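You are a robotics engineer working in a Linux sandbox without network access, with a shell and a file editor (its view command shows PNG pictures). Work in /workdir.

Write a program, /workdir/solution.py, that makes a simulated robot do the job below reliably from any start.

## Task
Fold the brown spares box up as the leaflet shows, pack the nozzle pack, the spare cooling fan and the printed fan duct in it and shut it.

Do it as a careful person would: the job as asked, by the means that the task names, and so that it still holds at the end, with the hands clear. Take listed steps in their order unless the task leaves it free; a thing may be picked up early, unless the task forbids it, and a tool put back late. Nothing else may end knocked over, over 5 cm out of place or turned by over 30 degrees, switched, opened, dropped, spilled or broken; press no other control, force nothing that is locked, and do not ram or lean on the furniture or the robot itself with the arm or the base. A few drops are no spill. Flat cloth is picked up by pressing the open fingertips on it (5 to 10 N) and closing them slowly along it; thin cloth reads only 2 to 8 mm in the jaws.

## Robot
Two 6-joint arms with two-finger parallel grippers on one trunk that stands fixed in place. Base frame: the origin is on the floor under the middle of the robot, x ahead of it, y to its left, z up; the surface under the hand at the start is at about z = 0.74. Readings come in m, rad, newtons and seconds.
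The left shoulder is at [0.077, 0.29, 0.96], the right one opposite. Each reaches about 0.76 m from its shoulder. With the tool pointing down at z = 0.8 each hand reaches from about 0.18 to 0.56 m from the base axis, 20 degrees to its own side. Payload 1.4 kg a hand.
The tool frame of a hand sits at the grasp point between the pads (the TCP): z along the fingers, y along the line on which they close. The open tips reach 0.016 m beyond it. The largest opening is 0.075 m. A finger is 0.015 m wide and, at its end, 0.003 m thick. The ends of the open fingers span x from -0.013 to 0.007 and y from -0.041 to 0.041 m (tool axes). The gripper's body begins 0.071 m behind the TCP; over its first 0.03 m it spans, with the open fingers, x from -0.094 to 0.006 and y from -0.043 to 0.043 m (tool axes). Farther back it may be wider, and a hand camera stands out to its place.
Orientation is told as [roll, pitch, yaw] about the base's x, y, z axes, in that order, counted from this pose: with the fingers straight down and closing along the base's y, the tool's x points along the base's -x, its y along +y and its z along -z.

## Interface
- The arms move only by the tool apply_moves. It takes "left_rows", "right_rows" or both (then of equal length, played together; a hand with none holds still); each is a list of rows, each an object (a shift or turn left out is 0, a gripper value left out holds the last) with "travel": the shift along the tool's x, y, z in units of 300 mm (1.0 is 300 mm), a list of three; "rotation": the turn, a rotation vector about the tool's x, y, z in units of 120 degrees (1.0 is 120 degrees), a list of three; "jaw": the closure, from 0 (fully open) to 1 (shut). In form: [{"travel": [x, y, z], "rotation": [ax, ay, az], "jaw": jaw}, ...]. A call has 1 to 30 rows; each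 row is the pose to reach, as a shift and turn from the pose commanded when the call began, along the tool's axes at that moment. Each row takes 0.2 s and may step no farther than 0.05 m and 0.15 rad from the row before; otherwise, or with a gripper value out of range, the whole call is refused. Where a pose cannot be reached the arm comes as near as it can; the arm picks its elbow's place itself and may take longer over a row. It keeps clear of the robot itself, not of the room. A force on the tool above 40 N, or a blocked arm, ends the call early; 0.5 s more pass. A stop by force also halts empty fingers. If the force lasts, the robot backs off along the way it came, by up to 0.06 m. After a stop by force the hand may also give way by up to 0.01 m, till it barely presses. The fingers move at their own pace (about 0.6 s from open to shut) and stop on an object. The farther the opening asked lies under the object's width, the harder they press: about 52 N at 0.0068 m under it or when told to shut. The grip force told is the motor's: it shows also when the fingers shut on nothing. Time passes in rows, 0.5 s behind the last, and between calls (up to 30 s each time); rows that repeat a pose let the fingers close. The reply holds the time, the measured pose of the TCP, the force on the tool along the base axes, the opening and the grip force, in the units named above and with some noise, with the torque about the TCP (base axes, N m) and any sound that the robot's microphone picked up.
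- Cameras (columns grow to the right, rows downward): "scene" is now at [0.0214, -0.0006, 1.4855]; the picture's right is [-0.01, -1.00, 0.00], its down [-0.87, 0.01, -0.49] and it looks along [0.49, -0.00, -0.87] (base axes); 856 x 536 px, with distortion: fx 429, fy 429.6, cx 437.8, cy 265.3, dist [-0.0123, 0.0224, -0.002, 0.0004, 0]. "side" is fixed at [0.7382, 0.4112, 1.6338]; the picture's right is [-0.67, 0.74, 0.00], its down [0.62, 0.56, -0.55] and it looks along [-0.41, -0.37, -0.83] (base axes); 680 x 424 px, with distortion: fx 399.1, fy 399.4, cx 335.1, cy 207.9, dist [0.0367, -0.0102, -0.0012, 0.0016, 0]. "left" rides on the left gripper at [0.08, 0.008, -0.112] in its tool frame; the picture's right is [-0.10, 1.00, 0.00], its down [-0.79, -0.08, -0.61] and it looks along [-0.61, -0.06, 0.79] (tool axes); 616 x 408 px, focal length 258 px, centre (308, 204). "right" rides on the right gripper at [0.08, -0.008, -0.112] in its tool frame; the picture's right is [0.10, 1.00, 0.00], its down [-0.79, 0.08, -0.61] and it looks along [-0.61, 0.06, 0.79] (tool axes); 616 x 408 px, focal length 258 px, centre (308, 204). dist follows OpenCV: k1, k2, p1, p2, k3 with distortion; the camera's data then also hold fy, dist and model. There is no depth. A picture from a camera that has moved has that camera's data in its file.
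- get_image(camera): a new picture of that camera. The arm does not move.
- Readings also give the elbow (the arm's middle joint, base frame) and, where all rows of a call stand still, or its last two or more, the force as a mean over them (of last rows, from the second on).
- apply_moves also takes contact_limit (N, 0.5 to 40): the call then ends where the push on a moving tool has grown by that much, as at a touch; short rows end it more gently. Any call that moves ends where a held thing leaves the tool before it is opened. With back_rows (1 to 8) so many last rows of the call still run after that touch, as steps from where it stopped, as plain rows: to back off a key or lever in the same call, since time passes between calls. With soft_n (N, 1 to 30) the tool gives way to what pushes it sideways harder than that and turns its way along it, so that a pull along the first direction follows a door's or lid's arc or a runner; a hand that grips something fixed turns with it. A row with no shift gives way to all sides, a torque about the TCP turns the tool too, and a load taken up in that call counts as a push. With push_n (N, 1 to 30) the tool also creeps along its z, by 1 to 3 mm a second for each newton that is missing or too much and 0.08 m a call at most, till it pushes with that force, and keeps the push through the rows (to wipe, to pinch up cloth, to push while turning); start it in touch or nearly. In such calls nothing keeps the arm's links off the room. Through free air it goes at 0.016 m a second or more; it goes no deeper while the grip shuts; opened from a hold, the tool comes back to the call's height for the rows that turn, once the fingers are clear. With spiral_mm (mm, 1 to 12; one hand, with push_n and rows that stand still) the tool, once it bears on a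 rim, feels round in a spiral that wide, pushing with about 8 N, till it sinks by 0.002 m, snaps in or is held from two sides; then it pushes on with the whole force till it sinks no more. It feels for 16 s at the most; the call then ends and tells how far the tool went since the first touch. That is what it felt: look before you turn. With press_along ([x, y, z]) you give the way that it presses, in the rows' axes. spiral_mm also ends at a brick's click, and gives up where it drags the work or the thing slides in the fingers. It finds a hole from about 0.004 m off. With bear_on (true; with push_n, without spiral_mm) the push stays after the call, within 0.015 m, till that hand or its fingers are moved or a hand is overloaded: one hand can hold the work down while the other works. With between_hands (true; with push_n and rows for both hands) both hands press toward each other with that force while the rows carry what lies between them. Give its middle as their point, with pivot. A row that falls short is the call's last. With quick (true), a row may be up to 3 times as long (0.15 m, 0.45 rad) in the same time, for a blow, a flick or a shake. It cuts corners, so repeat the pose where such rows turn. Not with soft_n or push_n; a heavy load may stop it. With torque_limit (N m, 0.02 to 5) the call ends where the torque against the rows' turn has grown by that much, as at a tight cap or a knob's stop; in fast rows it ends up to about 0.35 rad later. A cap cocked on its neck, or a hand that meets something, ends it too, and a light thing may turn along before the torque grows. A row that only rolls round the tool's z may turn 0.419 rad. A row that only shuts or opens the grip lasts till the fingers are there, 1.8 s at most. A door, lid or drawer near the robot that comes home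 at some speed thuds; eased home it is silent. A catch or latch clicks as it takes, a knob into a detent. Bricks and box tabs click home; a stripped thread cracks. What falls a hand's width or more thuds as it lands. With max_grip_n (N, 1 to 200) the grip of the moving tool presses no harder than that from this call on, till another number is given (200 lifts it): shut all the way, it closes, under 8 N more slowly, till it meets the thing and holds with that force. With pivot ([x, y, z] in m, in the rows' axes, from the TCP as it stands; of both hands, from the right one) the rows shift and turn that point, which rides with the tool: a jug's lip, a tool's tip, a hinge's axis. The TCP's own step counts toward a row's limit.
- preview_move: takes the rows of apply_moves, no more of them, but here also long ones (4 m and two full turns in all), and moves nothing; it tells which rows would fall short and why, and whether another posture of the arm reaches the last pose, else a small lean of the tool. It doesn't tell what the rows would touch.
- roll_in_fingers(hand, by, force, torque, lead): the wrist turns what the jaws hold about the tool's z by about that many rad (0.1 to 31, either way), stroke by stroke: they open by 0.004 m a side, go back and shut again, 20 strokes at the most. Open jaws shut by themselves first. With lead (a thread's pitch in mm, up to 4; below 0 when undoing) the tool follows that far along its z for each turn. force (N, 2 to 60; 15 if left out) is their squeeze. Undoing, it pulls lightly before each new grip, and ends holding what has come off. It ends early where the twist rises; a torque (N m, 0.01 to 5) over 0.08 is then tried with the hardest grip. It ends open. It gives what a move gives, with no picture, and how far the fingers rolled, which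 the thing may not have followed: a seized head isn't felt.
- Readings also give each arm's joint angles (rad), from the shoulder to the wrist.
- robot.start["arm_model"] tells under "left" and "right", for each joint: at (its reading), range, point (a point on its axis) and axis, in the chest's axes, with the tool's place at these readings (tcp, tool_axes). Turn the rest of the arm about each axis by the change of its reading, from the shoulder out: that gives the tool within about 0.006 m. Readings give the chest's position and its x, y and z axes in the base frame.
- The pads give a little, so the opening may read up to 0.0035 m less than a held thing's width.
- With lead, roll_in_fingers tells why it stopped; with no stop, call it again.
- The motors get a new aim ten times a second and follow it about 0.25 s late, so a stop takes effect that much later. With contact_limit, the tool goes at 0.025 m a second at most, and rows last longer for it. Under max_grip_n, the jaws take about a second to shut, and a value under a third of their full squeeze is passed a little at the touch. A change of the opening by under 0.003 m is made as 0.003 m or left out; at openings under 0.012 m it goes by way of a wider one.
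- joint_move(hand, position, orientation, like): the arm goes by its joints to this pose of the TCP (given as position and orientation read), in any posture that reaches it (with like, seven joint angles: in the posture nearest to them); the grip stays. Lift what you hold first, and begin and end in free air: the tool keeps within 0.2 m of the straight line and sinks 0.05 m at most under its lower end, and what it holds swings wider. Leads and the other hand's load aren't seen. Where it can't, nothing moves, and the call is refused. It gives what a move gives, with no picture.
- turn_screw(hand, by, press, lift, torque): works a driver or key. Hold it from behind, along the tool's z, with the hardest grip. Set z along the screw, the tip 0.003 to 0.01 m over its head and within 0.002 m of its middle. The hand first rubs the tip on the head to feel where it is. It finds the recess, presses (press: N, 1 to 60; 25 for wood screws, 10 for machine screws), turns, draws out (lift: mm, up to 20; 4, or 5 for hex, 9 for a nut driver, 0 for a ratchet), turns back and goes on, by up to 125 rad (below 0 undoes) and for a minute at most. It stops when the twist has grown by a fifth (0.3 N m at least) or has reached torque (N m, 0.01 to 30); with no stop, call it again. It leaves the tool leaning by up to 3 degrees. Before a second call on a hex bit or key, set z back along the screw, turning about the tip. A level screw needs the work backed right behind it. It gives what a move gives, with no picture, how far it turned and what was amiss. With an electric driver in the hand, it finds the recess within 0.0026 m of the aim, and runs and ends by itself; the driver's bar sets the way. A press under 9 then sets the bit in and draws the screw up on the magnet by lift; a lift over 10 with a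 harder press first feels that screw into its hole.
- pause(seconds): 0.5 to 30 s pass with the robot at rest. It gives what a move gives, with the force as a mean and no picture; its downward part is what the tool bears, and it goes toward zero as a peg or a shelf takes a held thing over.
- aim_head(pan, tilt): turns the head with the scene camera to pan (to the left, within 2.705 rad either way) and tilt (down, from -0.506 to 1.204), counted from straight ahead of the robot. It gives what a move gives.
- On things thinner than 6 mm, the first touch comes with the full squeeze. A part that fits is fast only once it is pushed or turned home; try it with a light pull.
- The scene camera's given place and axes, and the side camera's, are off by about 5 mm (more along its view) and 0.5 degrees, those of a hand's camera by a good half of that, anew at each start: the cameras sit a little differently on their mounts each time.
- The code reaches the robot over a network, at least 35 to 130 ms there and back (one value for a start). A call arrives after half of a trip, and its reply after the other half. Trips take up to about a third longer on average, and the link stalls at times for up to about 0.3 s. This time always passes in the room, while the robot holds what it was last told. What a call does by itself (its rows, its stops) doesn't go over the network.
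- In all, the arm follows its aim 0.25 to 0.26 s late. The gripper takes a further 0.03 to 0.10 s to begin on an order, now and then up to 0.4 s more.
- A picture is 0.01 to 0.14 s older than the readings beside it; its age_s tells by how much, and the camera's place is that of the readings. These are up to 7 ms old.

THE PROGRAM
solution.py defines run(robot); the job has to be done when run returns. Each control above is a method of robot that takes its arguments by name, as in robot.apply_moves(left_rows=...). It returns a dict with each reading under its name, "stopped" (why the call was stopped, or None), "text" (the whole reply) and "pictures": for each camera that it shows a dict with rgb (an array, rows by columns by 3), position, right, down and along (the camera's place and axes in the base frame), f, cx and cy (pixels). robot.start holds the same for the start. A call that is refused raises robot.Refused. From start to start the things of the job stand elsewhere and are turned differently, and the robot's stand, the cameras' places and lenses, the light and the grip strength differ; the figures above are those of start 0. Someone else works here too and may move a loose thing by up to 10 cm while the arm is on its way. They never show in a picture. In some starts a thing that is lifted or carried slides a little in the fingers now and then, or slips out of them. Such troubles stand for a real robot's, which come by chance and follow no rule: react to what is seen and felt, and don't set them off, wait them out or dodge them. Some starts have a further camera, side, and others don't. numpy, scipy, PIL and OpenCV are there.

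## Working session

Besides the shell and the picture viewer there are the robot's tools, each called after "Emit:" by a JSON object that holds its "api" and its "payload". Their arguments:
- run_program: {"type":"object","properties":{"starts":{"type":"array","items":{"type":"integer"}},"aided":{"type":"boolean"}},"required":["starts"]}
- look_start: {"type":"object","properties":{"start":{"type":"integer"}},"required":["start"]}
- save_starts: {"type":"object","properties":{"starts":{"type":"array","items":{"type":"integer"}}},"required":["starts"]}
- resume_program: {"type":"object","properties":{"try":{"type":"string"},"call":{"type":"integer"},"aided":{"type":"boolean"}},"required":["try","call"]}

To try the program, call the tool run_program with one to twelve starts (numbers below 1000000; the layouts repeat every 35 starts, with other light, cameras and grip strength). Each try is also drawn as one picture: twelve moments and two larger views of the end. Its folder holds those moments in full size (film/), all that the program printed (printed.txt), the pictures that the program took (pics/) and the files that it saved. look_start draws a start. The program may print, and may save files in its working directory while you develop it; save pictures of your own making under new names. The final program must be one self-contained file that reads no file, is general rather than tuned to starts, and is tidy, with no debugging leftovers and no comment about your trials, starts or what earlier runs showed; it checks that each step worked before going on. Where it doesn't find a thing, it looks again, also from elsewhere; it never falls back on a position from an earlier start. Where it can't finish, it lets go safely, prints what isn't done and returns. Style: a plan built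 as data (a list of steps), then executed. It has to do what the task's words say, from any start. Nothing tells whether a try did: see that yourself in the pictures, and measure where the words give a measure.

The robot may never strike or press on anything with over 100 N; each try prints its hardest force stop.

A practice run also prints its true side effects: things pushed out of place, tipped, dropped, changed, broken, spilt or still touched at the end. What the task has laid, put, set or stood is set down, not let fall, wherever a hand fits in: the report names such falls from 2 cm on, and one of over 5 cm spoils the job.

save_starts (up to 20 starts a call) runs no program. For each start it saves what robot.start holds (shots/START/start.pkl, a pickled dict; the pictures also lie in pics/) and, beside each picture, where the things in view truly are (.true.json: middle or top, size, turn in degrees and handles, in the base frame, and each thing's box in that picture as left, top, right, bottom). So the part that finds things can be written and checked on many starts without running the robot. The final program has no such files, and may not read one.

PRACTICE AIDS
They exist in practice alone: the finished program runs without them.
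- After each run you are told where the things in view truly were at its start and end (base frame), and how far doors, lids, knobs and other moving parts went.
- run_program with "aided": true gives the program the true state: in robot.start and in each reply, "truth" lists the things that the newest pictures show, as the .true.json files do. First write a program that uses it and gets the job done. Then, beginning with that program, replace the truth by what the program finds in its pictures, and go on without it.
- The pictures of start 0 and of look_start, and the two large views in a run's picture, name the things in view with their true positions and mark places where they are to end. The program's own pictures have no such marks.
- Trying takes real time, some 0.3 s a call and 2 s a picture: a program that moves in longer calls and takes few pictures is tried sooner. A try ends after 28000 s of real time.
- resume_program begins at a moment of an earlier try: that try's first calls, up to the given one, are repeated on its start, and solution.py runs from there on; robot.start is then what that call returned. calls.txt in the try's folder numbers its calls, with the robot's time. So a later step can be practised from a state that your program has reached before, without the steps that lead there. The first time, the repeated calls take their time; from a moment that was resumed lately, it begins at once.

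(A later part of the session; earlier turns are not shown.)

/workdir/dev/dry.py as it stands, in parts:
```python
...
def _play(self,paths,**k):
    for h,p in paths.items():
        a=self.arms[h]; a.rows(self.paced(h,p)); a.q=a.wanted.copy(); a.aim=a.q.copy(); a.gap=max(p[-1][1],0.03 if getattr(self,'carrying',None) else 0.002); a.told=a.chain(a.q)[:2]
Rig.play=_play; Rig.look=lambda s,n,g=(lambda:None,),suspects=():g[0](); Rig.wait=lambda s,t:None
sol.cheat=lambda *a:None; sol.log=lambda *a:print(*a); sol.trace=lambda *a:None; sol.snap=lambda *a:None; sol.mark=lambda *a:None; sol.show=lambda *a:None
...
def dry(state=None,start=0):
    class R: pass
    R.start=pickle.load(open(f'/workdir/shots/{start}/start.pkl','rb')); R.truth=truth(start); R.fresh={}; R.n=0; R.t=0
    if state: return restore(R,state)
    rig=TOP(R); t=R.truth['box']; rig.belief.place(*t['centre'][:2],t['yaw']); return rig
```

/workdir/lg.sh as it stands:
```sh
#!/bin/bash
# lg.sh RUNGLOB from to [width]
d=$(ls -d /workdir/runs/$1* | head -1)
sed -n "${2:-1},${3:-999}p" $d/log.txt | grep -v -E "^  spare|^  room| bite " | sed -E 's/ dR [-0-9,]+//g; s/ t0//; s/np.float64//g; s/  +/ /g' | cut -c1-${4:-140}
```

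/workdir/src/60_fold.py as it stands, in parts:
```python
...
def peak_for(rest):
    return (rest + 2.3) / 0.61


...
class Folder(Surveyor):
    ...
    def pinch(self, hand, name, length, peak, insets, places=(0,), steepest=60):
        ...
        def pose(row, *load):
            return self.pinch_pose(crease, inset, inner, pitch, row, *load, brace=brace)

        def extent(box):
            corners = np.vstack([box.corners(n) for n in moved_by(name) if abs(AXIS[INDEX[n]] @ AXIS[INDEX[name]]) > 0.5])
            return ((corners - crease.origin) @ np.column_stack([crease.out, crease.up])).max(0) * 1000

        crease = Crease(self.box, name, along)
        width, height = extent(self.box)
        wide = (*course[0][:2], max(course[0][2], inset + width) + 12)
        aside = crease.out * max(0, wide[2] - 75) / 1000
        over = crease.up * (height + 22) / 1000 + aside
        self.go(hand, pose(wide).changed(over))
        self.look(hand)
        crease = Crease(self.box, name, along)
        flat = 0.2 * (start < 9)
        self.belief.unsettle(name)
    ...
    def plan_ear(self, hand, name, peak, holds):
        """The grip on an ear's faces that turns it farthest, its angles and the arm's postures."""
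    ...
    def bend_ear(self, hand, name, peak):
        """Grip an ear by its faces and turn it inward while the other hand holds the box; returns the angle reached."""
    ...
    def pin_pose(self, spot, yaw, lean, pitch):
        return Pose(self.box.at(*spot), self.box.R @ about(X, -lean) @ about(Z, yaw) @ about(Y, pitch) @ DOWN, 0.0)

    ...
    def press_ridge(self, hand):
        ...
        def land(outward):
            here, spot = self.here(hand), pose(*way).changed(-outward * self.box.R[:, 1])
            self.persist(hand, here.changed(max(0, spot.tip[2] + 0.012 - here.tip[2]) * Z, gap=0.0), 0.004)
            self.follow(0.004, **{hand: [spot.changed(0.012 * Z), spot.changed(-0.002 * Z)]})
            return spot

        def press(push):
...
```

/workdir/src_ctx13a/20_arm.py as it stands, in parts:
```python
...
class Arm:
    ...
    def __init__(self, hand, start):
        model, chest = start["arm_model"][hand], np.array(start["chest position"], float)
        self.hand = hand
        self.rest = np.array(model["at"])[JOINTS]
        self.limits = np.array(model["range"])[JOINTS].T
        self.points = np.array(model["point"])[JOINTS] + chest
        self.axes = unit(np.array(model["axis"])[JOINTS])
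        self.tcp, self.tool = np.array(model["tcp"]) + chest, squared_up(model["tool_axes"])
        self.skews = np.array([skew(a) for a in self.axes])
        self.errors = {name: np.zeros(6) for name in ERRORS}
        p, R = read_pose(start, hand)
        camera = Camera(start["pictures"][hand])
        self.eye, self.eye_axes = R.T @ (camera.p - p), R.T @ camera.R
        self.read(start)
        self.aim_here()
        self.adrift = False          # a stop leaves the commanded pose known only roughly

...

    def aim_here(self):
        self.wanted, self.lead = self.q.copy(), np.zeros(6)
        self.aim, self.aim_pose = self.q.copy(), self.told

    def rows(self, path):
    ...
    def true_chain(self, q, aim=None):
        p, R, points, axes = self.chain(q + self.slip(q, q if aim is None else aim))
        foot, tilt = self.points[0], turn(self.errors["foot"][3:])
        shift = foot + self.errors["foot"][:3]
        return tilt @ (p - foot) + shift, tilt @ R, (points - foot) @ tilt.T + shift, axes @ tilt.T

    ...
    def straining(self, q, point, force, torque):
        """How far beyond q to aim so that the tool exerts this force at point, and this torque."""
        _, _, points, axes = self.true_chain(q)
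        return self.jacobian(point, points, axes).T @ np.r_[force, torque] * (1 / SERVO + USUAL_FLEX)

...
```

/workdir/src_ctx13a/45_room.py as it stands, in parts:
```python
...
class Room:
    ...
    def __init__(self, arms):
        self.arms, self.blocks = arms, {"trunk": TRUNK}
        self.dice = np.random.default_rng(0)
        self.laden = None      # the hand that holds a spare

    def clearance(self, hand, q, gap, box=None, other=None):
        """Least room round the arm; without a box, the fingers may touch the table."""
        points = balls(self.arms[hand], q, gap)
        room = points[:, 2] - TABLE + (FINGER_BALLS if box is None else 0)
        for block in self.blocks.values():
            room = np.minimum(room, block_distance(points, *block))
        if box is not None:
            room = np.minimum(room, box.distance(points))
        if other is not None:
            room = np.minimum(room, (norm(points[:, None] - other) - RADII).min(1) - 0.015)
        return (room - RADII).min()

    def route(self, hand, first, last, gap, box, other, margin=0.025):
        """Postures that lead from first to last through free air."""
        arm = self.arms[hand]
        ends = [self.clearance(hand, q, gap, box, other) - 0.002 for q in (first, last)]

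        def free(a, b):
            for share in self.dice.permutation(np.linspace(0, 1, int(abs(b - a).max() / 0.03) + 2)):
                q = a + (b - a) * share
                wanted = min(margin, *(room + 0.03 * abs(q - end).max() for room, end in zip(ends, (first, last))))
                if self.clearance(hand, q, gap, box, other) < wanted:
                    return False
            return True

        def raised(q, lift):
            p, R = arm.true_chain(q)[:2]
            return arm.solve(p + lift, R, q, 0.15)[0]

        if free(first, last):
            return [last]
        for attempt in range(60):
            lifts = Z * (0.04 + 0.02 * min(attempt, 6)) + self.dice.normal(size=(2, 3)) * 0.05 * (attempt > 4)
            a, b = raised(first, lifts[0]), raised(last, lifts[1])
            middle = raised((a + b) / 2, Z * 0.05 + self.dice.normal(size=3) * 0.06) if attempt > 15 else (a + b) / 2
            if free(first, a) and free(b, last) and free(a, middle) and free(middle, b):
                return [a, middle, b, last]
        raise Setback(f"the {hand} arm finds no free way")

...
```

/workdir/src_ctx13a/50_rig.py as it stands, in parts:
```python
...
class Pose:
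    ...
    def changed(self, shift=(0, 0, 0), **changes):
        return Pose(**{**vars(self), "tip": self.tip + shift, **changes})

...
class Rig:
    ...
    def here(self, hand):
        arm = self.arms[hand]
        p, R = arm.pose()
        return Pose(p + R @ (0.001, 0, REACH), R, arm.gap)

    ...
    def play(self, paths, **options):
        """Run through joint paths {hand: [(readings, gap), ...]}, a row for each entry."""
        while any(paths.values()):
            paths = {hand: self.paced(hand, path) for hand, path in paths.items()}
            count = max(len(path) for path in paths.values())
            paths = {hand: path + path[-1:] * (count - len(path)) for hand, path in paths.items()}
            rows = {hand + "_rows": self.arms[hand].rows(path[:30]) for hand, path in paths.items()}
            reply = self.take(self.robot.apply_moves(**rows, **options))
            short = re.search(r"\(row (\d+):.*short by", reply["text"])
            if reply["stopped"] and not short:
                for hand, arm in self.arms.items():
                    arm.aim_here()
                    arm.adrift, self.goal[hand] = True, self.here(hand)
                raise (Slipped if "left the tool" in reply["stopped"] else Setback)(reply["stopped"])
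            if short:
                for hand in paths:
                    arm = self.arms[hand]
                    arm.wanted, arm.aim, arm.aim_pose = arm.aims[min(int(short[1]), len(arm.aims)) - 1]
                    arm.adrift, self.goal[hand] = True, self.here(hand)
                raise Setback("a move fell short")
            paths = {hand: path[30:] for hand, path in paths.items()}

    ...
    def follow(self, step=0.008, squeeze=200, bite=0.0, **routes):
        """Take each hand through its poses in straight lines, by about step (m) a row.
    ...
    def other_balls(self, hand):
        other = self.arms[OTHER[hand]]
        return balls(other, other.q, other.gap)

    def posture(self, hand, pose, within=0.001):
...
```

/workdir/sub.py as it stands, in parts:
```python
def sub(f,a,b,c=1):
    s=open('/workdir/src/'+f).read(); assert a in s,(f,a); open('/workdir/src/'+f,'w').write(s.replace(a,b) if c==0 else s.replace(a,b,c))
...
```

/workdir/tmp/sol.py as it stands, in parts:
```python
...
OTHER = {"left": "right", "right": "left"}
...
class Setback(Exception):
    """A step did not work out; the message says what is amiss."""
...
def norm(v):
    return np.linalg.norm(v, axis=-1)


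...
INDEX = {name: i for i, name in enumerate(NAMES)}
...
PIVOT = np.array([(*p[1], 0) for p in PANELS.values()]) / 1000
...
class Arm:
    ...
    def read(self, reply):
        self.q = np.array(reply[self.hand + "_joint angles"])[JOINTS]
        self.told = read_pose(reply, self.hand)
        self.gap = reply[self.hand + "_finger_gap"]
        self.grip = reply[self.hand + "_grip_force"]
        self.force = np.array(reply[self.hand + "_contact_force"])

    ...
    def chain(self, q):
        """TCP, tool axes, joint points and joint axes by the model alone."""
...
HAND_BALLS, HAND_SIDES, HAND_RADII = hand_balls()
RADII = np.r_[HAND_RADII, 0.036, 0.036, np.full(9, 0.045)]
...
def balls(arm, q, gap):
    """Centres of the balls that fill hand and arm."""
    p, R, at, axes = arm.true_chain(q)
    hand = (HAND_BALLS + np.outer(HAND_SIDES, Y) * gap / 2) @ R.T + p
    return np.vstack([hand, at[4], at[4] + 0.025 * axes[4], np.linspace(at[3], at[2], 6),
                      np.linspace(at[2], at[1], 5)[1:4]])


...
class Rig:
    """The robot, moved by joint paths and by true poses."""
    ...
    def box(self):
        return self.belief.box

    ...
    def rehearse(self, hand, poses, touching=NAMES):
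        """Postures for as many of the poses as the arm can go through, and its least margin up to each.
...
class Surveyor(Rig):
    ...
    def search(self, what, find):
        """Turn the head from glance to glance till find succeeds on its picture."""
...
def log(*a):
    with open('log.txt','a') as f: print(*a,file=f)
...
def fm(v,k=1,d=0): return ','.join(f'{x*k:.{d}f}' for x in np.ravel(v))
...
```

```bash
cd /workdir && grep -n -B7 "fell short" runs/085_start56/log.txt | cut -c1-200; cat > tmp/c1.py <<'E'
import sys; sys.path.insert(0,'/workdir/dev')
from dry import *
import copy
def nominal(a):
    b=copy.copy(a); b.true_chain=lambda q,aim=None:a.chain(q); return b
def gaps(A,B):
    d=norm(A[:,None]-B)-RADII-RADII[:,None]; i,j=np.unravel_index(d.argmin(),d.shape); return d.min(),i,j
old=Rig.play
def play(self,paths,**k):
    for h,p in paths.items():
        o=self.arms[OTHER[h]]; a=self.arms[h]
        if len(p)>12 and p[0][1]==0 and h=='left':
            ob=balls(nominal(o),o.wanted,0.0); ot=balls(o,o.wanted,0.0)
            g=[gaps(balls(nominal(a),q,gap),ob) for q,gap in p]
            print('   nominal',fm([x[0] for x in g[::3]],1e3),min(g)[1:],'true',fm(min(gaps(balls(a,q,gap),ot)[0] for q,gap in p),1e3))
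    old(self,paths,**k)
Rig.play=play; sol.log=lambda *a:None
print(len(HAND_RADII),len(RADII))
for d in sorted(glob.glob('runs/085_*')+glob.glob('runs/082_*')):
  for m,e in ((10,'fearL'),(11,'fearR')):
    run=os.path.basename(d); print(run,e,end='')
    rig=dry(f'{run}:{m}')
    try: rig.bend_ear('left',e,peak_for(92))
    except Setback as x: print(x)
E
python3 tmp/c1.py
```

```text
119-  bend fearL -117,-106,-12,1 [  1. 155.]
120-  pin ((np.float64(55.0), -92, 1.4), 45, -35, 0) 0.34
121-    look 137 r 265/374 -2,-1,2 [21/58] 
122-138 pinned r:56,-89,6 e 1,3,4 dR 1,-0,0 F 3,1,12 g0/38 | box -3,7,1 y0 t0 
123-    look 139 l 124/169 -1,-0,-0 [40/41] 
124-141 grip 2.2 l:-89,-97,27 e 0,3,-3 dR 0,-0,-0 F 2,-0,0 g2/53 | box -3,7,1 y0 t0 
125-    >> 142 left hand out of reach, approached as far as the arm can: row 7 (row 7: the arm would meet the other arm; short by 0.002 m and 0.052 rad)
126:!! SETBACK a move fell short play < follow < bend_ear < fold_ear
--
135-  bend fearL -117,-106,-24,1 [  2. 155.]
136-  pin ((np.float64(55.0), -92, 1.4), 45, -20, -15) 0.4
137-    look 161 r 268/380 -4,0,-1 [22/63] 
138-162 pinned r:55,-87,5 e -0,5,4 dR 0,-1,1 F 7,5,11 g0/0 | box -4,9,0 y0 t0 inner=57 sideL=84
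139-    look 163 l 119/156 2,-0,-1 [25/27] 
140-165 grip 2.2 l:-88,-101,28 e 1,-1,0 dR -0,0,0 F 0,0,2 g2/53 | box -3,8,0 y0 t0 
141-    >> 166 left hand out of reach, approached as far as the arm can: row 24 (row 24: the arm would meet the other arm; short by 0.002 m and 0.07 rad)
142:!! SETBACK a move fell short play < follow < bend_ear < fold_ear
91 102
082_start45 fearLTraceback (most recent call last):
  File "/workdir/tmp/c1.py", line 23, in <module>
    try: rig.bend_ear('left',e,peak_for(92))
         ~~~~~~~~~~~~^^^^^^^^^^^^^^^^^^^^^^^
  File "/workdir/tmp/sol.py", line 1638, in bend_ear
    self.pin(OTHER[hand], holds[0], 10, holds[1], postures[::3])
    ~~~~~~~~^^^^^^^^^^^^^^^^^^^^^^^^^^^^^^^^^^^^^^^^^^^^^^^^^^^^
  File "/workdir/tmp/sol.py", line 1750, in pin
    self.go(hand, self.pin_pose(*way).changed(0.04 * Z))
    ~~~~~~~^^^^^^^^^^^^^^^^^^^^^^^^^^^^^^^^^^^^^^^^^^^^^
  File "/workdir/tmp/sol.py", line 1243, in go
    self.go_to_posture(hand, q, pose.gap)
    ~~~~~~~~~~~~~~~~~~^^^^^^^^^^^^^^^^^^^
  File "/workdir/tmp/sol.py", line 1253, in go_to_posture
    self.take(self.robot.joint_move(hand=hand, position=p.tolist(), orientation=angles.tolist(),
              ^^^^^^^^^^^^^^^^^^^^^
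AttributeError: type object 'R' has no attribute 'joint_move'
```

```bash
cd /workdir && sed -i "s/a.rows(self.paced(h,p));/a.rows(self.paced(h,p)); a.adrift=False;/; s/suspects=():g\[0\]()/suspects=(),share=0:g[0]()/" dev/dry.py && python3 tmp/c1.py
```

```text
91 102
082_start45 fearLthe right hand slips off the box
082_start45 fearRthe right hand slips off the box
082_start46 fearLthe right hand slips off the box
082_start46 fearRthe right hand slips off the box
082_start52 fearLthe right hand slips off the box
082_start52 fearRthe right hand slips off the box
082_start55 fearLthe right hand slips off the box
082_start55 fearRthe right hand slips off the box
082_start56 fearLthe right hand slips off the box
082_start56 fearRthe right hand slips off the box
082_start58 fearLthe right hand slips off the box
082_start58 fearRthe right hand slips off the box
085_start56 fearLthe right hand slips off the box
085_start56 fearRthe right hand slips off the box
085_start63 fearLthe right hand slips off the box
085_start63 fearRthe right hand slips off the box
085_start64 fearLthe right hand slips off the box
085_start64 fearRthe right hand slips off the box
085_start65 fearLthe right hand slips off the box
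085_start65 fearRthe right hand slips off the box
085_start66 fearLthe right hand slips off the box
085_start66 fearRthe right hand slips off the box
085_start67 fearLthe right hand slips off the box
085_start67 fearRthe right hand slips off the box
085_start68 fearLthe right hand slips off the box
085_start68 fearRthe right hand slips off the box
```

```bash
cd /workdir && sed -i "s/^Rig.play=play;/Rig.here=lambda s,h:s.goal[h]; Rig.play=play;/" tmp/c1.py && python3 tmp/c1.py
```

```text
91 102
082_start45 fearL   nominal 40,39,39,42,44,48,53,60,67,75,83,90,97,104 (np.int64(92), np.int64(94)) true 39
082_start45 fearR   nominal 129,108,85,65,53,50,58,74,96,120,132,137,143,143 (np.int64(88), np.int64(91)) true 51
082_start46 fearL   nominal 33,30,30,32,35,38,43,50,57,65,73,81,88,94 (np.int64(92), np.int64(94)) true 40
082_start46 fearR   nominal 119,114,90,66,47,35,33,43,61,84,108,119,124,130 (np.int64(88), np.int64(91)) true 30
082_start52 fearL   nominal 66,62,58,56,57,59,64,70,76,82,90,97,105,112,119 (np.int64(92), np.int64(94)) true 38
082_start52 fearR   nominal 100,61,27,29,67,102,113 (np.int64(88), np.int64(91)) true 30
082_start55 fearL   nominal 75,77,79,81,83,84,84,84,83,81,80,78,76,74,73 (np.int64(92), np.int64(94)) true 56
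082_start55 fearR   nominal 97,72,49,29,18,20,33,53,77,99,103,109,114 (np.int64(88), np.int64(91)) true 28
082_start56 fearL   nominal 38,35,34,35,38,43,50,54,58,66,80,92,100,106 (np.int64(92), np.int64(93)) true 42
082_start56 fearR   nominal 151,130,106,87,73,69,74,89,110,134,153,158,165,165 (np.int64(88), np.int64(91)) true 51
082_start58 fearL   nominal 39,37,35,35,37,42,48,55,63,71,80,88,95,101 (np.int64(92), np.int64(93)) true 42
082_start58 fearR   nominal 125,113,88,66,49,41,44,58,79,104,124,129,135 (np.int64(88), np.int64(91)) true 30
085_start56 fearL   nominal 12,10,8,7,8,12,17,24,32,40,49,57,64,71 (np.int64(92), np.int64(93)) true 17
085_start56 fearR   nominal 128,111,87,67,51,44,47,61,80,103,127,131,137,142 (np.int64(88), np.int64(91)) true 30
085_start63 fearL   nominal 28,26,27,30,32,36,41,48,55,63,70,78,84,90 (np.int64(92), np.int64(94)) true 41
085_start63 fearR   nominal 121,107,83,60,43,33,35,48,67,91,115,124,129,134 (np.int64(88), np.int64(91)) true 30
085_start64 fearL   nominal 23,22,23,26,31,37,40,44,56,66,78,86,91,96 (np.int64(92), np.int64(93)) true 37
085_start64 fearR   nominal 121,106,82,60,43,35,38,52,73,97,120,124,131 (np.int64(88), np.int64(91)) true 30
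085_start65 fearL   nominal 49,48,49,52,56,59,62,72,79,87,95,102,108,114 (np.int64(92), np.int64(94)) true 39
085_start65 fearR   nominal 119,107,82,61,44,35,37,50,69,93,117,121,127,132 (np.int64(88), np.int64(91)) true 30
085_start66 fearL   nominal 32,30,31,33,38,41,46,52,59,67,75,82,89,95 (np.int64(92), np.int64(94)) true 39
085_start66 fearR   nominal 117,85,43,31,60,107,123,128 (np.int64(88), np.int64(91)) true 30
085_start67 fearL   nominal 59,55,52,52,53,57,62,66,74,81,88,96,103,109,115 (np.int64(92), np.int64(94)) true 40
085_start67 fearR   nominal 102,84,59,37,21,16,25,43,66,91,103,109,115 (np.int64(88), np.int64(91)) true 30
085_start68 fearL   nominal 33,31,31,33,34,37,43,50,57,65,74,82,89,95 (np.int64(92), np.int64(94)) true 40
085_start68 fearR   nominal 120,114,88,65,46,36,37,49,69,93,117,122,128,132 (np.int64(88), np.int64(91)) true 30
```

```bash
cd /workdir && grep -n "other_balls\|other=\|balls(" src/*.py
```

```text
src/45_room.py:3:def hand_balls():
src/45_room.py:17:HAND_BALLS, HAND_SIDES, HAND_RADII = hand_balls()
src/45_room.py:22:def balls(arm, q, gap):
src/45_room.py:53:    def clearance(self, hand, q, gap, box=None, other=None):
src/45_room.py:55:        points = balls(self.arms[hand], q, gap)
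src/45_room.py:98:            centres = np.vstack([balls(arm, arm.q, arm.gap), arm.pose()[0]]) - eye
src/50_rig.py:162:    def other_balls(self, hand):
src/50_rig.py:164:        return balls(other, other.q, other.gap)
src/50_rig.py:182:        room = block_distance(balls(arm, q + strain, pose.gap), *TRUNK) - RADII
src/50_rig.py:197:                         0.06 + 20 * (self.box.distance(balls(arm, q, pose.gap), touching) - RADII).min())
src/50_rig.py:219:        way = self.room.route(hand, arm.wanted, q, max(gap, arm.gap), self.box, self.other_balls(hand))
src/60_fold.py:275:        others = [balls(self.arms[OTHER[hand]], q, 0.04) for q in others]
src/60_fold.py:282:            points = balls(self.arms[hand], postures[0], 0.0)
src/60_fold.py:284:            room = min([self.room.clearance(hand, postures[0], 0.0, other=other) for other in others]
src/60_fold.py:363:        other = self.other_balls(hand)
src/60_fold.py:374:            room = self.room.clearance(hand, postures[0], 0.0, other=other)
```

```bash
cd /workdir && ./lg.sh 085_start67 278 310 200; echo; ./lg.sh 085_start56 360 388 170; echo; ./lg.sh 085_start68 354 368 170; grep -h ">>.*force" runs/085_*/log.txt | cut -c1-150; cat src/70_pack.py
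```

```text
 look 356 l 308/358 0,-3,1 [3/3] 
357 pinned l:-1,149,1 e -1,-1,-1 F -1,-1,11 g0/38 | box 3,1,1 y1 
 staple (1, 0, -45) 0.6785292709725366
 look 359 r 150/176 2,4,0 [0/0] top=-12/1 inner=98/88
364 wall -1.0,0.0,0.1 r:-14,-96,40 e 1,1,2 F 1,0,-0 g34/0 | box 3,3,1 y1 inner=109 front=57
366 wall -0.5,0.9,-0.6 r:-16,-92,41 e -1,-2,-1 F -2,-3,-0 g34/1 | box 3,3,1 y1 front=63
369 wall 0.7,2.4,-1.7 r:-16,-81,42 e -1,0,-2 F 0,-1,1 g34/1 | box 3,3,1 y1 inner=102 front=78
373 wall 0.8,3.0,-1.4 r:-16,-73,42 e -1,-2,-2 F -1,-4,-0 g34/1 | box 3,3,1 y1 inner=96 front=90
374 tuck r:-20,-40,30 e -5,3,-7 F -1,-2,1 g34/1 | box 3,3,-0 y1 fearL=90 inner=134 front=88 top=5
376 close r:-22,-63,18 e -7,3,0 F -1,-2,4 g11/29 | box 3,3,1 y1 inner=128 front=91 top=46 sideL=90
378 squeeze r:-23,-65,17 e -8,1,-1 F -1,0,2 g8/50 | box 3,3,1 y1 inner=122 top=57
380 loose r:-16,-63,15 e -1,3,1 F -4,-6,3 g13/5 | box 10,4,1 y1 inner=124 top=49
 press (55, 50, 22) 0.6
 look 382 l 219/285 -5,-2,1 [24/25] 
386 press 22 l:55,-64,50 e -0,-0,-1 F 1,0,22 g0/38 | r:-16,-64,16 e 0,3,3 F -1,-1,1 g15/1 | box 8,4,0 y0 inner=105 top=69
389 press 26 l:54,-64,49 e -1,-0,-2 F -2,1,26 g0/38 | r:-16,-64,16 e 1,2,3 F -1,-1,2 g11/5 | box 8,4,0 y0 inner=108
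 >> 390 stopped in row 2 (right hand): the held thing left the tool; the commanded pose is now the measured one
 >> 392 stopped in row 5 (right hand): the held thing left the tool; the commanded pose is now the measured one
394 press 26 l:59,-48,22 e 4,16,-29 F -4,-1,26 g0/39 | r:-15,-66,16 e 1,0,-0 F -0,-1,0 g10/2 | box 10,3,0 y-1 inner=118 top=60 sideL=89
399 press 22 l:60,-52,21 e 5,14,-30 F -3,-2,21 g0/38 | r:-14,-65,17 e 3,1,3 F 0,-1,1 g13/1 | box 12,2,5 y-3 t4 top=56
 >> 400 stopped in row 5 (right hand): the held thing left the tool; the commanded pose is now the measured one
403 press 28 l:60,-52,19 e 5,15,-32 F -6,-2,26 g0/39 | r:-14,-65,17 e 3,1,3 F 1,1,1 g8/50 | box 13,1,5 y-2 t4 inner=121 top=59
408 press 22 l:60,-52,21 e 5,14,-30 F -2,-1,21 g0/38 | r:-15,-67,14 e 2,-1,0 F 1,-0,1 g14/1 | box 12,-1,5 y-2 t4 top=54
411 press 28 l:61,-51,19 e 6,15,-32 F -5,-2,26 g0/39 | r:-14,-68,15 e 2,-2,1 F -0,-1,1 g9/17 | box 13,-0,5 y-2 t4 top=60
416 press 22 l:59,-52,19 e 4,14,-32 F -5,-2,19 g0/39 | r:-13,-66,16 e 4,1,3 F 0,1,1 g14/1 | box 14,-0,6 y-2 t5 top=54
 >> 417 stopped in row 4 (right hand): the held thing left the tool; the commanded pose is now the measured one
 >> 418 stopped in row 3 (right hand): the held thing left the tool; the commanded pose is now the measured one
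421 press 32 l:57,-51,15 e 2,15,-36 F -5,-3,28 g0/39 | r:-12,-66,17 e 5,0,3 F 2,0,0 g10/3 | box 13,2,7 y-2 t5 top=60
424 off l:54,46,117 e 1,-0,-2 F 1,-0,-1 g0/39 | r:-14,-80,73 e -1,1,-3 F 0,-1,-1 g75/0 | box 11,-5,0 y-1 inner=83 top=35 fearL=87 front=52 fearR=87
 look 429 l 379/427 -9,6,-0 [8/8] 
!! SETBACK the tabs are not in their slots lock_roll
429 at l:-66,92,249 e 1,1,-1 F 2,0,0 g75/0 | r:-104,-616,238 e 0,-0,-0 F -0,1,-0 g75/0 | box 5,2,0 y1 
EXC RuntimeError('too many setbacks') setback_log:2470 < carry_out:2354 < steps:2475 < <lambda>:2478

== mark 25 call 466 t=1483
-- 26 pack the fan duct @466
 move fan duct 1.37,270.00,-30.00,0.00
 range 65,67,69,71,75,78,79,79,77,72 542,-268,761 72
469 down r:122,-404,18 e -1,1,-1 F -0,-0,1 g54/0 | box -5,8,-0 y0 
470 shut r:118,-406,16 e -4,-1,-4 F -1,0,-0 g0/0 | box -5,8,-0 y0 
!! SETBACK the fingers have missed the fan duct take_spare < pack
470 at l:-113,341,237 e -3,3,-1 F -2,-2,-2 g75/0 | r:118,-406,16 e -4,-1,-4 F -1,0,-0 g0/0 | box -5,8,-0 y0 
 box 0.93 408,142,740 0
 look 477 l 387/488 -0,0,-0 [24/27] 
 look 478 l 387/489 -0,-0,-0 [24/27] 
 move fan duct 1.37,270.00,-30.00,0.00
 range 66,68,69,72,77,79,80,79,76,70 604,-299,757 68
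485 down r:187,-433,17 e -0,1,1 F -0,0,1 g54/0 | box -4,8,-0 y0 
486 shut r:186,-433,15 e -1,0,-1 F -0,0,1 g30/13 | box -4,8,-0 y0 
487 lifted r:175,-428,96 e -2,1,-1 F 0,0,-1 g30/12 | box -4,8,-0 y0 
 look 489 r 172/232 2,-1,1 [10/25] 
490 set r:-31,21,7 e 0,0,5 F 0,1,1 g30/12 | box -4,8,-0 y0 
492 off r:-32,6,97 e -1,-1,-2 F -0,-0,-1 g40/0 | box -4,8,-0 y0 
 look 494 r 378/563 -2,-0,-1 [31/37] 
== mark 26 call 494 t=1556
-- 27 pack the nozzle pack @494

 look 444 r 209/315 1,-1,-0 [0/0] 
445 set r:0,-20,5 e 0,-1,3 F -2,-2,1 g58/16 | box -10,3,-0 y-0 
447 off r:-1,-33,96 e -1,-0,-2 F 2,0,-1 g68/0 | box -10,3,-0 y-0 
 look 449 r 388/599 -0,-1,-1 [37/37] 
!! SETBACK the nozzle pack is not where it should be sight < pack
449 at l:-107,340,241 e -2,3,3 F -2,-1,-1 g75/0 | r:-104,-77,199 e 0,-1,-1 F 4,6,3 g75/0 | box -10,3,-0 y-0 
 box 0.84 410,146,740 1
 look 456 l 363/460 -1,1,-0 [25/26] 
 look 457 l 370/457 -0,-1,-0 [24/25] 
== mark 27 call 460 t=1452
-- 28 shut the lid @460
 sweep (-1, -15) 0.29161902205814405
    >> 219 stopped in row 10 (left hand): the force on the tool passed its limit at 40 N (the readings are from after the stop); the commanded pose is
    >> 80 stopped in row 13 (left hand): the force on the tool passed its limit at 40 N (the readings are from after the stop); the commanded pose is 
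# ---------------------------------------------------------------- packing

# Place on the box's floor (mm), and the yaws in the box that suit each spare.
BERTHS = {FAN: ((31, 35), (0, 90, 180, 270)), DUCT: ((-31, 35), (0, 90, 180, 270)), PACK: ((0, -19), (0, 180))}
HOLD = 12             # newtons with which a spare is gripped


def grip_on(name, foot, yaw, side, pitch, play=0.0, skew=0.0):
    """The fingertips at a spare's foot, closing along its y (side 0, 180) or its x (side 90, 270)."""
    width = np.ptp(SPARES[name], axis=0)[0 if side % 180 else 1]
    if name == DUCT and side % 180:
        foot, width = foot + about(Z, yaw) @ (0, 0.014, 0), 0.028
    R = about(Z, yaw + side + skew) @ about(Y, pitch) @ DOWN
    return Pose(foot + 0.006 * sin(abs(pitch)) * Z, R, min(width + play, OPEN))


def above(pose, height=0.06):
    return pose.changed(height * (Z - 0.4 * pose.R[:, 2]))


class Packer(Folder):
    """Puts the spares in the box."""

    def berths(self, name):
        """Where in the box a spare is to lie: at its own place, or the nearest one that is free."""
        wanted, yaws = BERTHS[name]
        outline = SPARES[name][SPARES[name][:, 2] == 0] * 1000
        rim = np.vstack([outline, (outline + np.roll(outline, 1, 0)) / 2, [[0, 0, 0]]])

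        def cost(place):
            points = np.array([self.box.at(*point) for point in rim + (*place, 8)])
            room = min([0.007] + [block_distance(points, *self.room.blocks[other]).min() for other in self.stowed])
            return norm(np.subtract(place, wanted)) / 1000 - 20 * room

        length, width = outline.max(0)[:2]
        place = min([wanted, *product(np.linspace(length - 55, 55 - length, 9), np.linspace(width - 45, 35, 11))], key=cost)
        return [(self.box.at(*place, 1.4), self.box.yaw + yaw) for yaw in yaws]

    def halts(self, hand):
        """Free places within easy reach where a spare can be set down to be gripped anew."""
        shoulder, places = self.arms[hand].points[0], []
        for radius, bearing in product((0.42, 0.47, 0.37), range(-15, 46, 6)):
            foot = self.ground(shoulder + about(Z, bearing * -np.sign(shoulder[1])) @ X * radius)
            rim = foot + 0.045 * np.array([(cos(a), sin(a), 0.1) for a in range(0, 360, 45)])
            level = all(self.ground(point)[2] == foot[2] for point in rim) and rim[:, 0].min() > self.table_edge
            room = [block_distance(foot, *block) for key, block in self.room.blocks.items() if key != "board"]
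            if level and min(self.box.distance(foot), *room) > 0.06:
                places += [(foot, bearing * -np.sign(shoulder[1]) + yaw) for yaw in range(0, 360, 90)]
        return places[:16]

    def best_setting(self, hand, name, side, pitch, places):
        """How well, where among places and at what pitch a spare gripped in this way can be set down."""
        def worth(way):
            pose = grip_on(name, *places[way[0]], side, way[1], 0.008)
            ease = self.ease(hand, [above(pose, 0.07), pose.changed(0.006 * Z)], ())
            return min(ease, 0.2) + 1 - (way[1] - pitch) / 60 if ease else 0

        way = max(product(range(len(places)), (pitch, pitch + 12)), key=worth)
        return worth(way), *way

    def plan_move(self, hand, name, places, skews=(0,)):
        """Side, pitch and skew of the grip that takes a spare to one of the places most easily, or None."""
        ways = []
        for side, pitch, skew in product((0, 90, 180, 270), (-15, -30, -45, -52), skews):
            pose = grip_on(name, *self.spares[name], side, pitch, 0.024, skew)
            ease = self.ease(hand, [above(pose), pose.changed(0.006 * Z)], ())
            setting = ease and self.best_setting(hand, name, side, pitch, places)[0]
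            if setting:
                narrow = name == DUCT and side % 180
                ways.append((min(ease, 0.2) + setting + pitch / 400 - abs(skew) / 200 + 0.05 * bool(narrow), side, pitch, skew))
        log('  move',name,fm(max(ways),1,2) if ways else None)
        return max(ways)[1:] if ways else None

    def sight(self, hand, name, near):
        """Find a spare by the hand's camera, one in the box from high above; returns how much higher it seems."""
        inside = self.box.distance(near) < 0.01
        if inside:
            self.view(hand)
        camera = self.look(hand) if inside else self.picture(hand)
        if not self.find_spare(name, camera, near, 0.14, 0.001):
            raise Setback(f"the {name} is not where it should be")
        return 0.0 if inside else self.range_spare(name, camera)

    def take_spare(self, hand, name):
        """Grip a spare and lift it."""
        for _ in range(4):
            self.room.blocks.pop(name, None)
            grip = self.plan_move(hand, name, self.berths(name))
            grip = grip or self.plan_move(hand, name, self.halts(hand), (0, 20, -20))
            if not grip:
                raise Setback(f"the {hand} arm does not reach the {name}")
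            (side, pitch, skew), (foot, yaw) = grip, self.spares[name]
            self.go(hand, above(grip_on(name, foot, yaw, side, pitch, 0.05, skew)))
            rise = self.sight(hand, name, foot)
            found, turned = self.spares[name][0], (self.spares[name][1] - yaw + ALIKE[name] / 2) % ALIKE[name] - ALIKE[name] / 2
            if norm(found - foot) < 0.025 and abs(turned) < 20:
                break
        else:
            raise Setback(f"the {name} does not stay in one place")
        self.room.blocks.pop(name)
        pose = partial(grip_on, name, found + 0.7 * rise * Z, yaw + turned, side, pitch, skew=skew)
        wide = pose(0.026)
        self.follow(0.005, **{hand: [above(wide), above(wide, 0.03), wide.changed(0.004 * Z), wide.changed(-0.001 * Z)]})
        trace('down',self,hand)
        self.follow(0.003, HOLD, 0.02, **{hand: [pose(-0.008)] * 4})
        trace('shut',self,hand)
        if self.arms[hand].gap < pose(-0.014).gap:
            raise Setback(f"the fingers have missed the {name}")
        self.carrying = name, side, pitch
        self.follow(0.006, HOLD, OPEN, **{hand: [pose(-0.008).changed(0.015 * Z), above(pose(-0.008))]})
        trace('lifted',self,hand)

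    def set_spare_down(self, hand, find_places):
        """Set the spare in the fingers down at one of the places that find_places gives, if the arm can."""
        (name, side, pitch), places = self.carrying, find_places()
        worth, choice, pitch = self.best_setting(hand, name, side, pitch, places)
        if not worth:
            return False

        def pose(play):
            return grip_on(name, *places[choice], side, pitch, play)

        self.go(hand, above(pose(0), 0.07).changed(gap=0.0))
        if self.box.distance(pose(0).tip) < 0.01:
            self.room.laden = hand
            try:
                self.look(hand)
            finally:
                self.room.laden = None
            places = find_places()
        if self.arms[hand].gap < 0.012:
            raise Slipped(f"the {name} has left the fingers")
        self.follow(0.005, HOLD, OPEN, **{hand: [above(pose(-0.008), 0.065)]
                                          + [pose(-0.008).changed(z * Z) for z in (0.025, 0.006, -0.002)]})
        trace('set',self,hand)
        loose, self.carrying = pose(0).changed(gap=min(self.arms[hand].gap + 0.01, OPEN)), None
        self.follow(0.002, **{hand: [loose] * 3})
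        self.follow(0.005, **{hand: [above(loose, 0.02), above(loose, 0.07)]})
        self.note_spare(name, *places[choice])
        trace('off',self,hand)
        return True

    def packed(self, name):
        """Whether a spare lies in the box, clear of where the wings and the flap will be."""
        foot, yaw = self.spares[name]
        corners = (SPARES[name] @ about(Z, yaw).T + foot - self.box.p) @ self.box.R
        if abs(corners[:, 0]).max() < 0.076 and corners[:, 1].min() > -0.057 and corners[:, 1].max() < 0.082:
            self.stowed[name] = np.r_[(foot - self.box.p) @ self.box.R[:, :2] * 1000, 1.4], yaw - self.box.yaw
        return name in self.stowed

    def pack(self, hand, name):
        for _ in range(3):
            if not self.carrying:
                if self.packed(name):
                    return
                self.take_spare(hand, name)
            if not any(self.set_spare_down(hand, places) for places in (partial(self.berths, name), partial(self.halts, hand))):
                raise Setback(f"the {hand} arm finds no place for the {name}")
            self.sight(hand, name, self.spares[name][0])
        if not self.packed(name):
            raise Setback(f"the {name} is not in the box")
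```

```bash
cd /workdir && cat > tmp/r1.py <<'E'
import glob,re,sys
for f in sorted(sum([glob.glob(f'runs/{p}_*/log.txt') for p in sys.argv[1:]],[])):
    t=open(f).read()
    if '  press (' not in t: continue
    for seg in t.split('  press (')[1:]:
        seg=seg.split(' off ')[0]; o=f[5:-8].replace('_start','/')+' ('+seg.split(')')[0].replace(' ','')+') '
        for l in seg.split('\n')[1:]:
            m=re.search(r'press (\d+) l:(\S+) .*r:(\S+) .* g(\d+)/(\d+) \|',l)
            if m: x,y,z=m[2].split(','); tp=re.search(r'top=(\d+)',l); o+=f' {m[1]}N[{y},{z} g{m[4]}{" t"+tp[1] if tp else ""}]'
            if 'left the tool' in l: o+=' S'
            if 'click' in l: o+=' CLICK'
            if 'force on' in l: o+=' F'
        print(o)
E
python3 tmp/r1.py 072 079 082 083 085
```

```text
072/22 (55,70,22)  22N[-64,54 g14 t71] S 26N[-63,53 g10 t69] S S CLICK 26N[-60,50 g9 t82] 30N[-58,47 g14 t92] 33N[-59,47 g14 t94]
072/35 (55,50,22)  22N[-65,54 g15 t62] 26N[-65,54 g10 t70] CLICK 26N[-64,52 g10 t82] 30N[-63,50 g16 t93] 33N[-64,46 g16]
072/47 (55,70,22)  22N[-63,56 g12 t69] 26N[-62,54 g10] 26N[-63,54 g10] S 28N[-58,49 g8 t73] CLICK 28N[-58,48 g9 t80] 30N[-58,47 g16 t93] 33N[-57,47 g16]
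072/54 (55,70,22)  22N[-64,52 g14 t58] CLICK 26N[-63,49 g10 t82] 30N[-61,44 g16 t86] 33N[-63,44 g16 t90]
072/59 (55,70,22)  22N[-63,54 g15 t71] 26N[-63,53 g11] S CLICK 26N[-61,49 g10 t80] 30N[-60,47 g16 t93] 33N[-60,48 g16]
079/36 (55,70,22)  22N[-63,55 g14 t70] 26N[-62,52 g10] 26N[-62,52 g10] S 28N[-56,46 g8 t72] CLICK 28N[-56,45 g9 t81] 30N[-55,44 g16 t94] 33N[-56,45 g16]
079/38 (55,50,22)  22N[-65,54 g14 t70] S CLICK 26N[-59,50 g11 t90] 30N[-58,44 g17 t94] 33N[-58,44 g17]
079/39 (55,50,22)  22N[-66,54 g12 t69] S 26N[-62,52 g10] 26N[-63,52 g8 t73] CLICK 28N[-62,49 g9 t84] 30N[-61,45 g15 t92] 33N[-61,44 g15 t94]
079/40 (55,70,22)  22N[-64,53 g14 t70] CLICK 26N[-63,52 g10 t81] 30N[-62,48 g16 t90] 33N[-62,48 g16 t93]
079/42 (55,70,22)  22N[-64,51 g14 t69] CLICK 26N[-63,49 g10 t82] 30N[-63,44 g16 t90] 33N[-64,44 g16 t94]
079/43 (55,70,22)  22N[-65,53 g13 t70] 26N[-63,52 g10] 26N[-63,52 g10] S 28N[-59,46 g8 t72] CLICK 28N[-59,45 g9 t81] 30N[-58,44 g16 t92] 33N[-26,1 g16 t86]
082/45 (55,50,22)  22N[-62,56 g13 t70] 26N[-62,56 g10] 26N[-62,56 g10] S CLICK 28N[-58,51 g9 t86] 30N[-56,48 g16 t94]
082/46 (55,70,22)  22N[-64,54 g14 t70] S CLICK 26N[-59,50 g10 t80] 30N[-59,46 g16 t90]
082/52 (55,70,22)  22N[-65,56 g15 t73] 26N[-63,53 g12 t71] 26N[-63,53 g11] 28N[-63,51 g10] 28N[-63,51 g9] CLICK 32N[-63,48 g9 t92] 30N[-62,49 g16] 33N[-62,48 g16 t94]
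082/55 (55,50,22)  22N[-63,50 g12 t70] 26N[-62,50 g10] 26N[-62,50 g10] S CLICK 28N[-59,44 g8 t84] 30N[-57,40 g16 t94]
082/56 (55,70,22)  22N[-65,56 g15 t71] S 26N[-63,52 g10 t69] CLICK 26N[-62,50 g10 t84] 30N[-61,49 g16 t94] 33N[-61,50 g16]
082/58 (55,70,22)  22N[-62,55 g15 t70] 26N[-62,51 g12] S CLICK 26N[-31,5 g10 t80] 30N[-30,3 g16]
083/58 (55,70,22)  22N[-63,55 g15 t72] 26N[-63,51 g12 t70] S CLICK 26N[-59,48 g10 t85] 30N[-56,47 g16 t94] F F
085/56 (55,70,22)  22N[-64,55 g14 t72] S CLICK 26N[-59,49 g10 t81] 30N[-59,49 g16 t91] 33N[-59,49 g16 t94]
085/63 (55,50,22)  22N[-64,54 g13 t70] S CLICK 26N[-60,50 g10 t81] 30N[-61,45 g16 t93] 33N[-61,45 g16]
085/64 (55,70,22)  22N[-66,56 g15 t73] S CLICK 26N[-61,50 g10 t81] 30N[-60,47 g16 t90] 33N[-60,47 g16 t93]
085/65 (55,50,22)  22N[-63,51 g15 t72] S CLICK 26N[-59,45 g10 t82] 30N[-60,42 g16 t91] 33N[-61,41 g16 t94]
085/66 (55,70,22)  22N[-66,57 g15 t73] 26N[-67,58 g11 t70] 26N[-67,57 g11] 28N[-68,55 g9] 28N[-68,55 g9] CLICK 32N[-67,54 g10 t91] 30N[-67,54 g16 t92] 33N[-67,54 g16]
085/67 (55,50,22)  22N[-64,50 g15 t69] 26N[-64,49 g11] S S 26N[-48,22 g10 t60] 22N[-52,21 g13 t56] S 28N[-52,19 g8 t59] 22N[-52,21 g14 t54] 28N[-51,19 g9 t60] 22N[-52,19 g14 t54] S S 32N[-51,15 g10 t60]
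085/68 (55,70,22)  22N[-64,57 g15 t73] S CLICK 26N[-58,51 g10 t81] 30N[-57,49 g16 t94] 33N[-58,50 g16]
```

```bash
cd /workdir && cat > tmp/p.py <<'E'
from sub import *
sub('45_room.py','''def balls(arm, q, gap):
    """Centres of the balls that fill hand and arm."""
    p, R, at, axes = arm.true_chain(q)
''','''def balls(arm, q, gap, told=False):
    """Centres of the balls that fill hand and arm, truly or by the robot's own reckoning."""
    p, R, at, axes = arm.chain(q) if told else arm.true_chain(q)
''')
sub('45_room.py','''        self.laden = None      # the hand that holds a spare

    def clearance(self, hand, q, gap, box=None, other=None):
''','''        self.laden = None      # the hand that holds a spare
        self.spacing = 0.012   # room that the robot wants between its arms

    def apart(self, hand, q, gap, others, strain=0.0):
        """Least room to the other arm in these (readings, gap); the robot's own check goes by where an arm is aimed."""
        arm, other, rooms = self.arms[hand], self.arms[OTHER[hand]], []
        for told, aim, wanted in ((False, q, 0.015), (True, q + strain, self.spacing)):
            points = balls(arm, aim, gap, told)[:, None]
            rooms += [(norm(points - balls(other, *state, told)) - RADII - RADII[:, None]).min() - wanted
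                      for state in others]
        return min(rooms)

    def clearance(self, hand, q, gap, box=None):
''')
sub('45_room.py','''        if other is not None:
            room = np.minimum(room, (norm(points[:, None] - other) - RADII).min(1) - 0.015)
''','')
sub('45_room.py','''    def route(self, hand, first, last, gap, box, other, margin=0.025):
        """Postures that lead from first to last through free air."""
        arm = self.arms[hand]
        ends = [self.clearance(hand, q, gap, box, other) - 0.002 for q in (first, last)]

''','''    def route(self, hand, first, last, gap, box, margin=0.025):
        """Postures that lead from first to last through free air."""
        arm, other = self.arms[hand], self.arms[OTHER[hand]]

        def room_at(q):
            return min(self.clearance(hand, q, gap, box), self.apart(hand, q, gap, [(other.q, other.gap)]))

''')
sub('45_room.py','if self.clearance(hand, q, gap, box, other) < wanted:','if room_at(q) < wanted:')
sub('45_room.py','''        if free(first, last):
''','''        ends = [room_at(q) - 0.002 for q in (first, last)]
        if free(first, last):
''')
sub('50_rig.py','''    def other_balls(self, hand):
        other = self.arms[OTHER[hand]]
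        return balls(other, other.q, other.gap)

''','')
sub('50_rig.py','self.box, self.other_balls(hand))','self.box)')
sub('60_fold.py','others = [balls(self.arms[OTHER[hand]], q, 0.04) for q in others]','arm, others = self.arms[hand], [(q, 0.04) for q in others]')
sub('60_fold.py','''            points = balls(self.arms[hand], postures[0], 0.0)
''','''            points, strain = balls(arm, postures[0], 0.0), arm.straining(postures[0], there.tip, -10 * Z, 0 * Z)
''')
sub('60_fold.py','''[self.room.clearance(hand, postures[0], 0.0, other=other) for other in others]
''','''[self.room.clearance(hand, postures[0], 0.0), self.room.apart(hand, postures[0], 0.0, others, strain)]
''')
sub('60_fold.py','''        other = self.other_balls(hand)

        def pose(along''','''        other = self.arms[OTHER[hand]]

        def pose(along''')
sub('60_fold.py','room = self.room.clearance(hand, postures[0], 0.0, other=other)','room = min(self.room.clearance(hand, postures[0], 0.0), self.room.apart(hand, postures[0], 0.0, [(other.q, other.gap)]))')
# aims after a stop
sub('20_arm.py','''    def aim_here(self):
        self.wanted, self.lead = self.q.copy(), np.zeros(6)
        self.aim, self.aim_pose = self.q.copy(), self.told
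''','''    def aim_at(self, q, told):
        self.wanted, self.aim, self.aim_pose, self.lead = q, q, told, np.zeros(6)
''')
sub('20_arm.py','self.aim_here()','self.aim_at(self.q, self.told)')
sub('50_rig.py','''            rows = {hand + "_rows"''','''            resting = {hand: (arm.q, arm.told) for hand, arm in self.arms.items()
                       if all(norm(q - arm.wanted) < 0.003 for q, _ in paths.get(hand, ()))}
            rows = {hand + "_rows"''')
sub('50_rig.py','''                    arm.aim_here()
''','''                    arm.aim_at(*resting.get(hand, (arm.q, arm.told)))
''')
sub('50_rig.py','''                raise Setback("a move fell short")''','''                self.room.spacing += 0.004 * ("other arm" in reply["text"])
                raise Setback("a move fell short")''')
sub('60_fold.py','''            self.follow(0.004, **{hand: [spot.changed(0.012 * Z), spot.changed(-0.002 * Z)]})
            return spot
''','''            self.follow(0.004, **{hand: spot.changed(0.012 * Z)})
            spot = spot.changed((spot.tip - self.here(hand).tip) * (1, 1, 0) * self.arms[hand].adrift)
            self.follow(0.004, **{hand: [spot.changed(0.012 * Z), spot.changed(-0.002 * Z)]})
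            return spot
''')
E
PYTHONPATH=. python3 tmp/p.py; grep -n aim_here src/* exp/_dev.py dev/*.py; ./build.sh exp/e8.py; python3 tmp/c1.py | sed 's/nominal.*(np.int64(\([0-9]*\)), np.int64(\([0-9]*\)))/& \1 \2/' | python3 -c "
import sys,re
for l in sys.stdin:
    m=re.match(r'(\S+) (\S+)\s+nominal (\S+) .*true (\d+)',l)
    print(m[1],m[2],min(map(int,m[3].split(','))),m[4],end=' | ') if m else print(l)
"; grep -h "spare nozzle" runs/085_*/log.txt | awk '{printf "%s ",$4}'
```

```text
91 102

082_start45 fearL 39 39 | 082_start45 fearR 50 51 | 082_start46 fearL 30 40 | 082_start46 fearR 33 30 | 082_start52 fearL 56 38 | 082_start52 fearR 27 30 | 082_start55 fearL 73 56 | 082_start55 fearR 18 28 | 082_start56 fearL 34 42 | 082_start56 fearR 69 51 | 082_start58 fearL 35 42 | 082_start58 fearR 41 30 | 085_start56 fearL 7 17 | 085_start56 fearR 44 30 | 085_start63 fearL 26 41 | 085_start63 fearR 33 30 | 085_start64 fearL 22 37 | 085_start64 fearR 35 30 | 085_start65 fearL 48 39 | 085_start65 fearR 35 30 | 085_start66 fearL 30 39 | 085_start66 fearR 31 30 | 085_start67 fearL 52 40 | 085_start67 fearR 16 30 | 085_start68 fearL 31 40 | 085_start68 fearR 36 30 | 0.67 0.68 0.68 0.68 0.68 0.85 0.82 0.66 0.67 0.87 0.86 0.82 0.75 0.74 0.87 0.68 0.78 0.79 0.93 0.79 0.69 0.69 0.83 0.81 0.79 0.78 0.78 0.78 0.78 0.79 0.79 0.73 0.72 0.73 0.40 0.64 
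```

```bash
cd /workdir && cat > tmp/c2.py <<'E'
import sys; sys.path.insert(0,'/workdir/dev')
from dry import *
for run,m,name in (('085_start67',11,'fearR'),('082_start55',11,'fearR'),('085_start56',10,'fearL'),('085_start64',10,'fearL')):
    rig=dry(f'{run}:{m}'); sx=np.sign(PIVOT[INDEX[name],0]); print(run,name,fm(rig.box.p,1e3),rig.box['inner'],rig.box[name])
    holds = [(-sx * 55, -92, 1.4), (-sx * 72, -100, 1.4)], (-35, -45, -20)
    grip,angles,postures=rig.plan_ear('left',name,peak_for(92),holds); print(grip,angles[[0,-1]])
    others=[(q,0.04) for q in postures[::2]]; out=[]; arm=rig.arms['right']
    for way in product(holds[0],(0,45,-45,180,135,-135,90,-90,110),(-35,-45,-20,-55),(0,-15,-30,15)):
        there=rig.pin_pose(*way).changed(0.003*Z); P,M=rig.rehearse('right',[there],())
        if P:
            st=arm.straining(P[0],there.tip,-10*Z,0*Z)
            rig.room.spacing=-1; t=rig.room.apart('right',P[0],0.,others,st); rig.room.spacing=1; n=rig.room.apart('right',P[0],0.,others,st)+1; rig.room.spacing=.012
            room=min(t,n-.012,rig.room.clearance('right',P[0],0.))
            out.append((round(min(M[0],.3)+20*min(room,.02)+way[3]/300-abs(way[2]+35)/300-abs(way[1])/1500,2),fm(np.hstack(way)),round(t*1e3+15),round(n*1e3),round(M[0],2)))
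    for o in sorted(out)[::-1][:6]: print('  ',*o)
E
python3 tmp/c2.py
```

```text
085_start67 fearR 420,208,741 50.59249901645313 -18.23532475776228
((np.float64(117.0), np.float64(-106.0)), np.float64(180.0), 1) [  5.76467524 154.59016393]
   0.64 -72,-100,1,135,-35,15 34 34 0.39
   0.63 -72,-100,1,135,-45,15 41 45 0.33
   0.47 -72,-100,1,135,-55,15 51 64 0.18
   0.47 -55,-92,1,135,-55,15 37 48 0.17
   0.45 -55,-92,1,135,-45,15 26 27 0.34
   0.37 -72,-100,1,180,-45,15 35 108 0.07
082_start55 fearR 392,216,741 57.87803405323581 -18.229325712111983
((np.float64(117.0), np.float64(-106.0)), np.float64(180.0), 1) [  5.77067429 154.59016393]
   0.46 -72,-100,1,135,-45,15 30 36 0.24
   0.4 -72,-100,1,135,-55,15 40 56 0.11
   0.39 -72,-100,1,135,-35,15 22 18 0.39
   0.24 -55,-92,1,135,-45,15 17 19 0.28
   0.18 -55,-92,1,135,-55,15 26 40 0.07
   -0.0 -72,-100,1,135,-35,0 11 9 0.16
085_start56 fearL 404,208,741 58.27547668251817 1.2078635472714256
((np.float64(-117.0), np.float64(-106.0)), np.float64(-12.0), 1) [  1.20786355 154.59016393]
   0.27 72,-100,1,90,-45,0 28 24 0.12
   0.25 72,-100,1,90,-55,15 24 17 0.22
   0.19 55,-92,1,45,-35,0 26 16 0.15
   0.11 72,-100,1,90,-35,0 17 5 0.32
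   0.09 55,-92,1,135,-20,-30 26 28 0.11
   0.04 55,-92,1,90,-55,15 8 3 0.33
085_start64 fearL 408,208,741 48.442755277126494 -3.53792958482257
((np.float64(-117.0), np.float64(-106.0)), np.float64(-12.0), 1) [ -3.53792958 154.59016393]
   0.42 55,-92,1,45,-35,-15 31 30 0.17
   0.41 72,-100,1,90,-45,0 29 27 0.22
   0.4 55,-92,1,45,-45,0 45 35 0.07
   0.29 72,-100,1,135,-35,-15 33 36 0.07
   0.18 72,-100,1,90,-55,15 26 14 0.21
   0.17 72,-100,1,90,-35,-15 34 34 0.16
```

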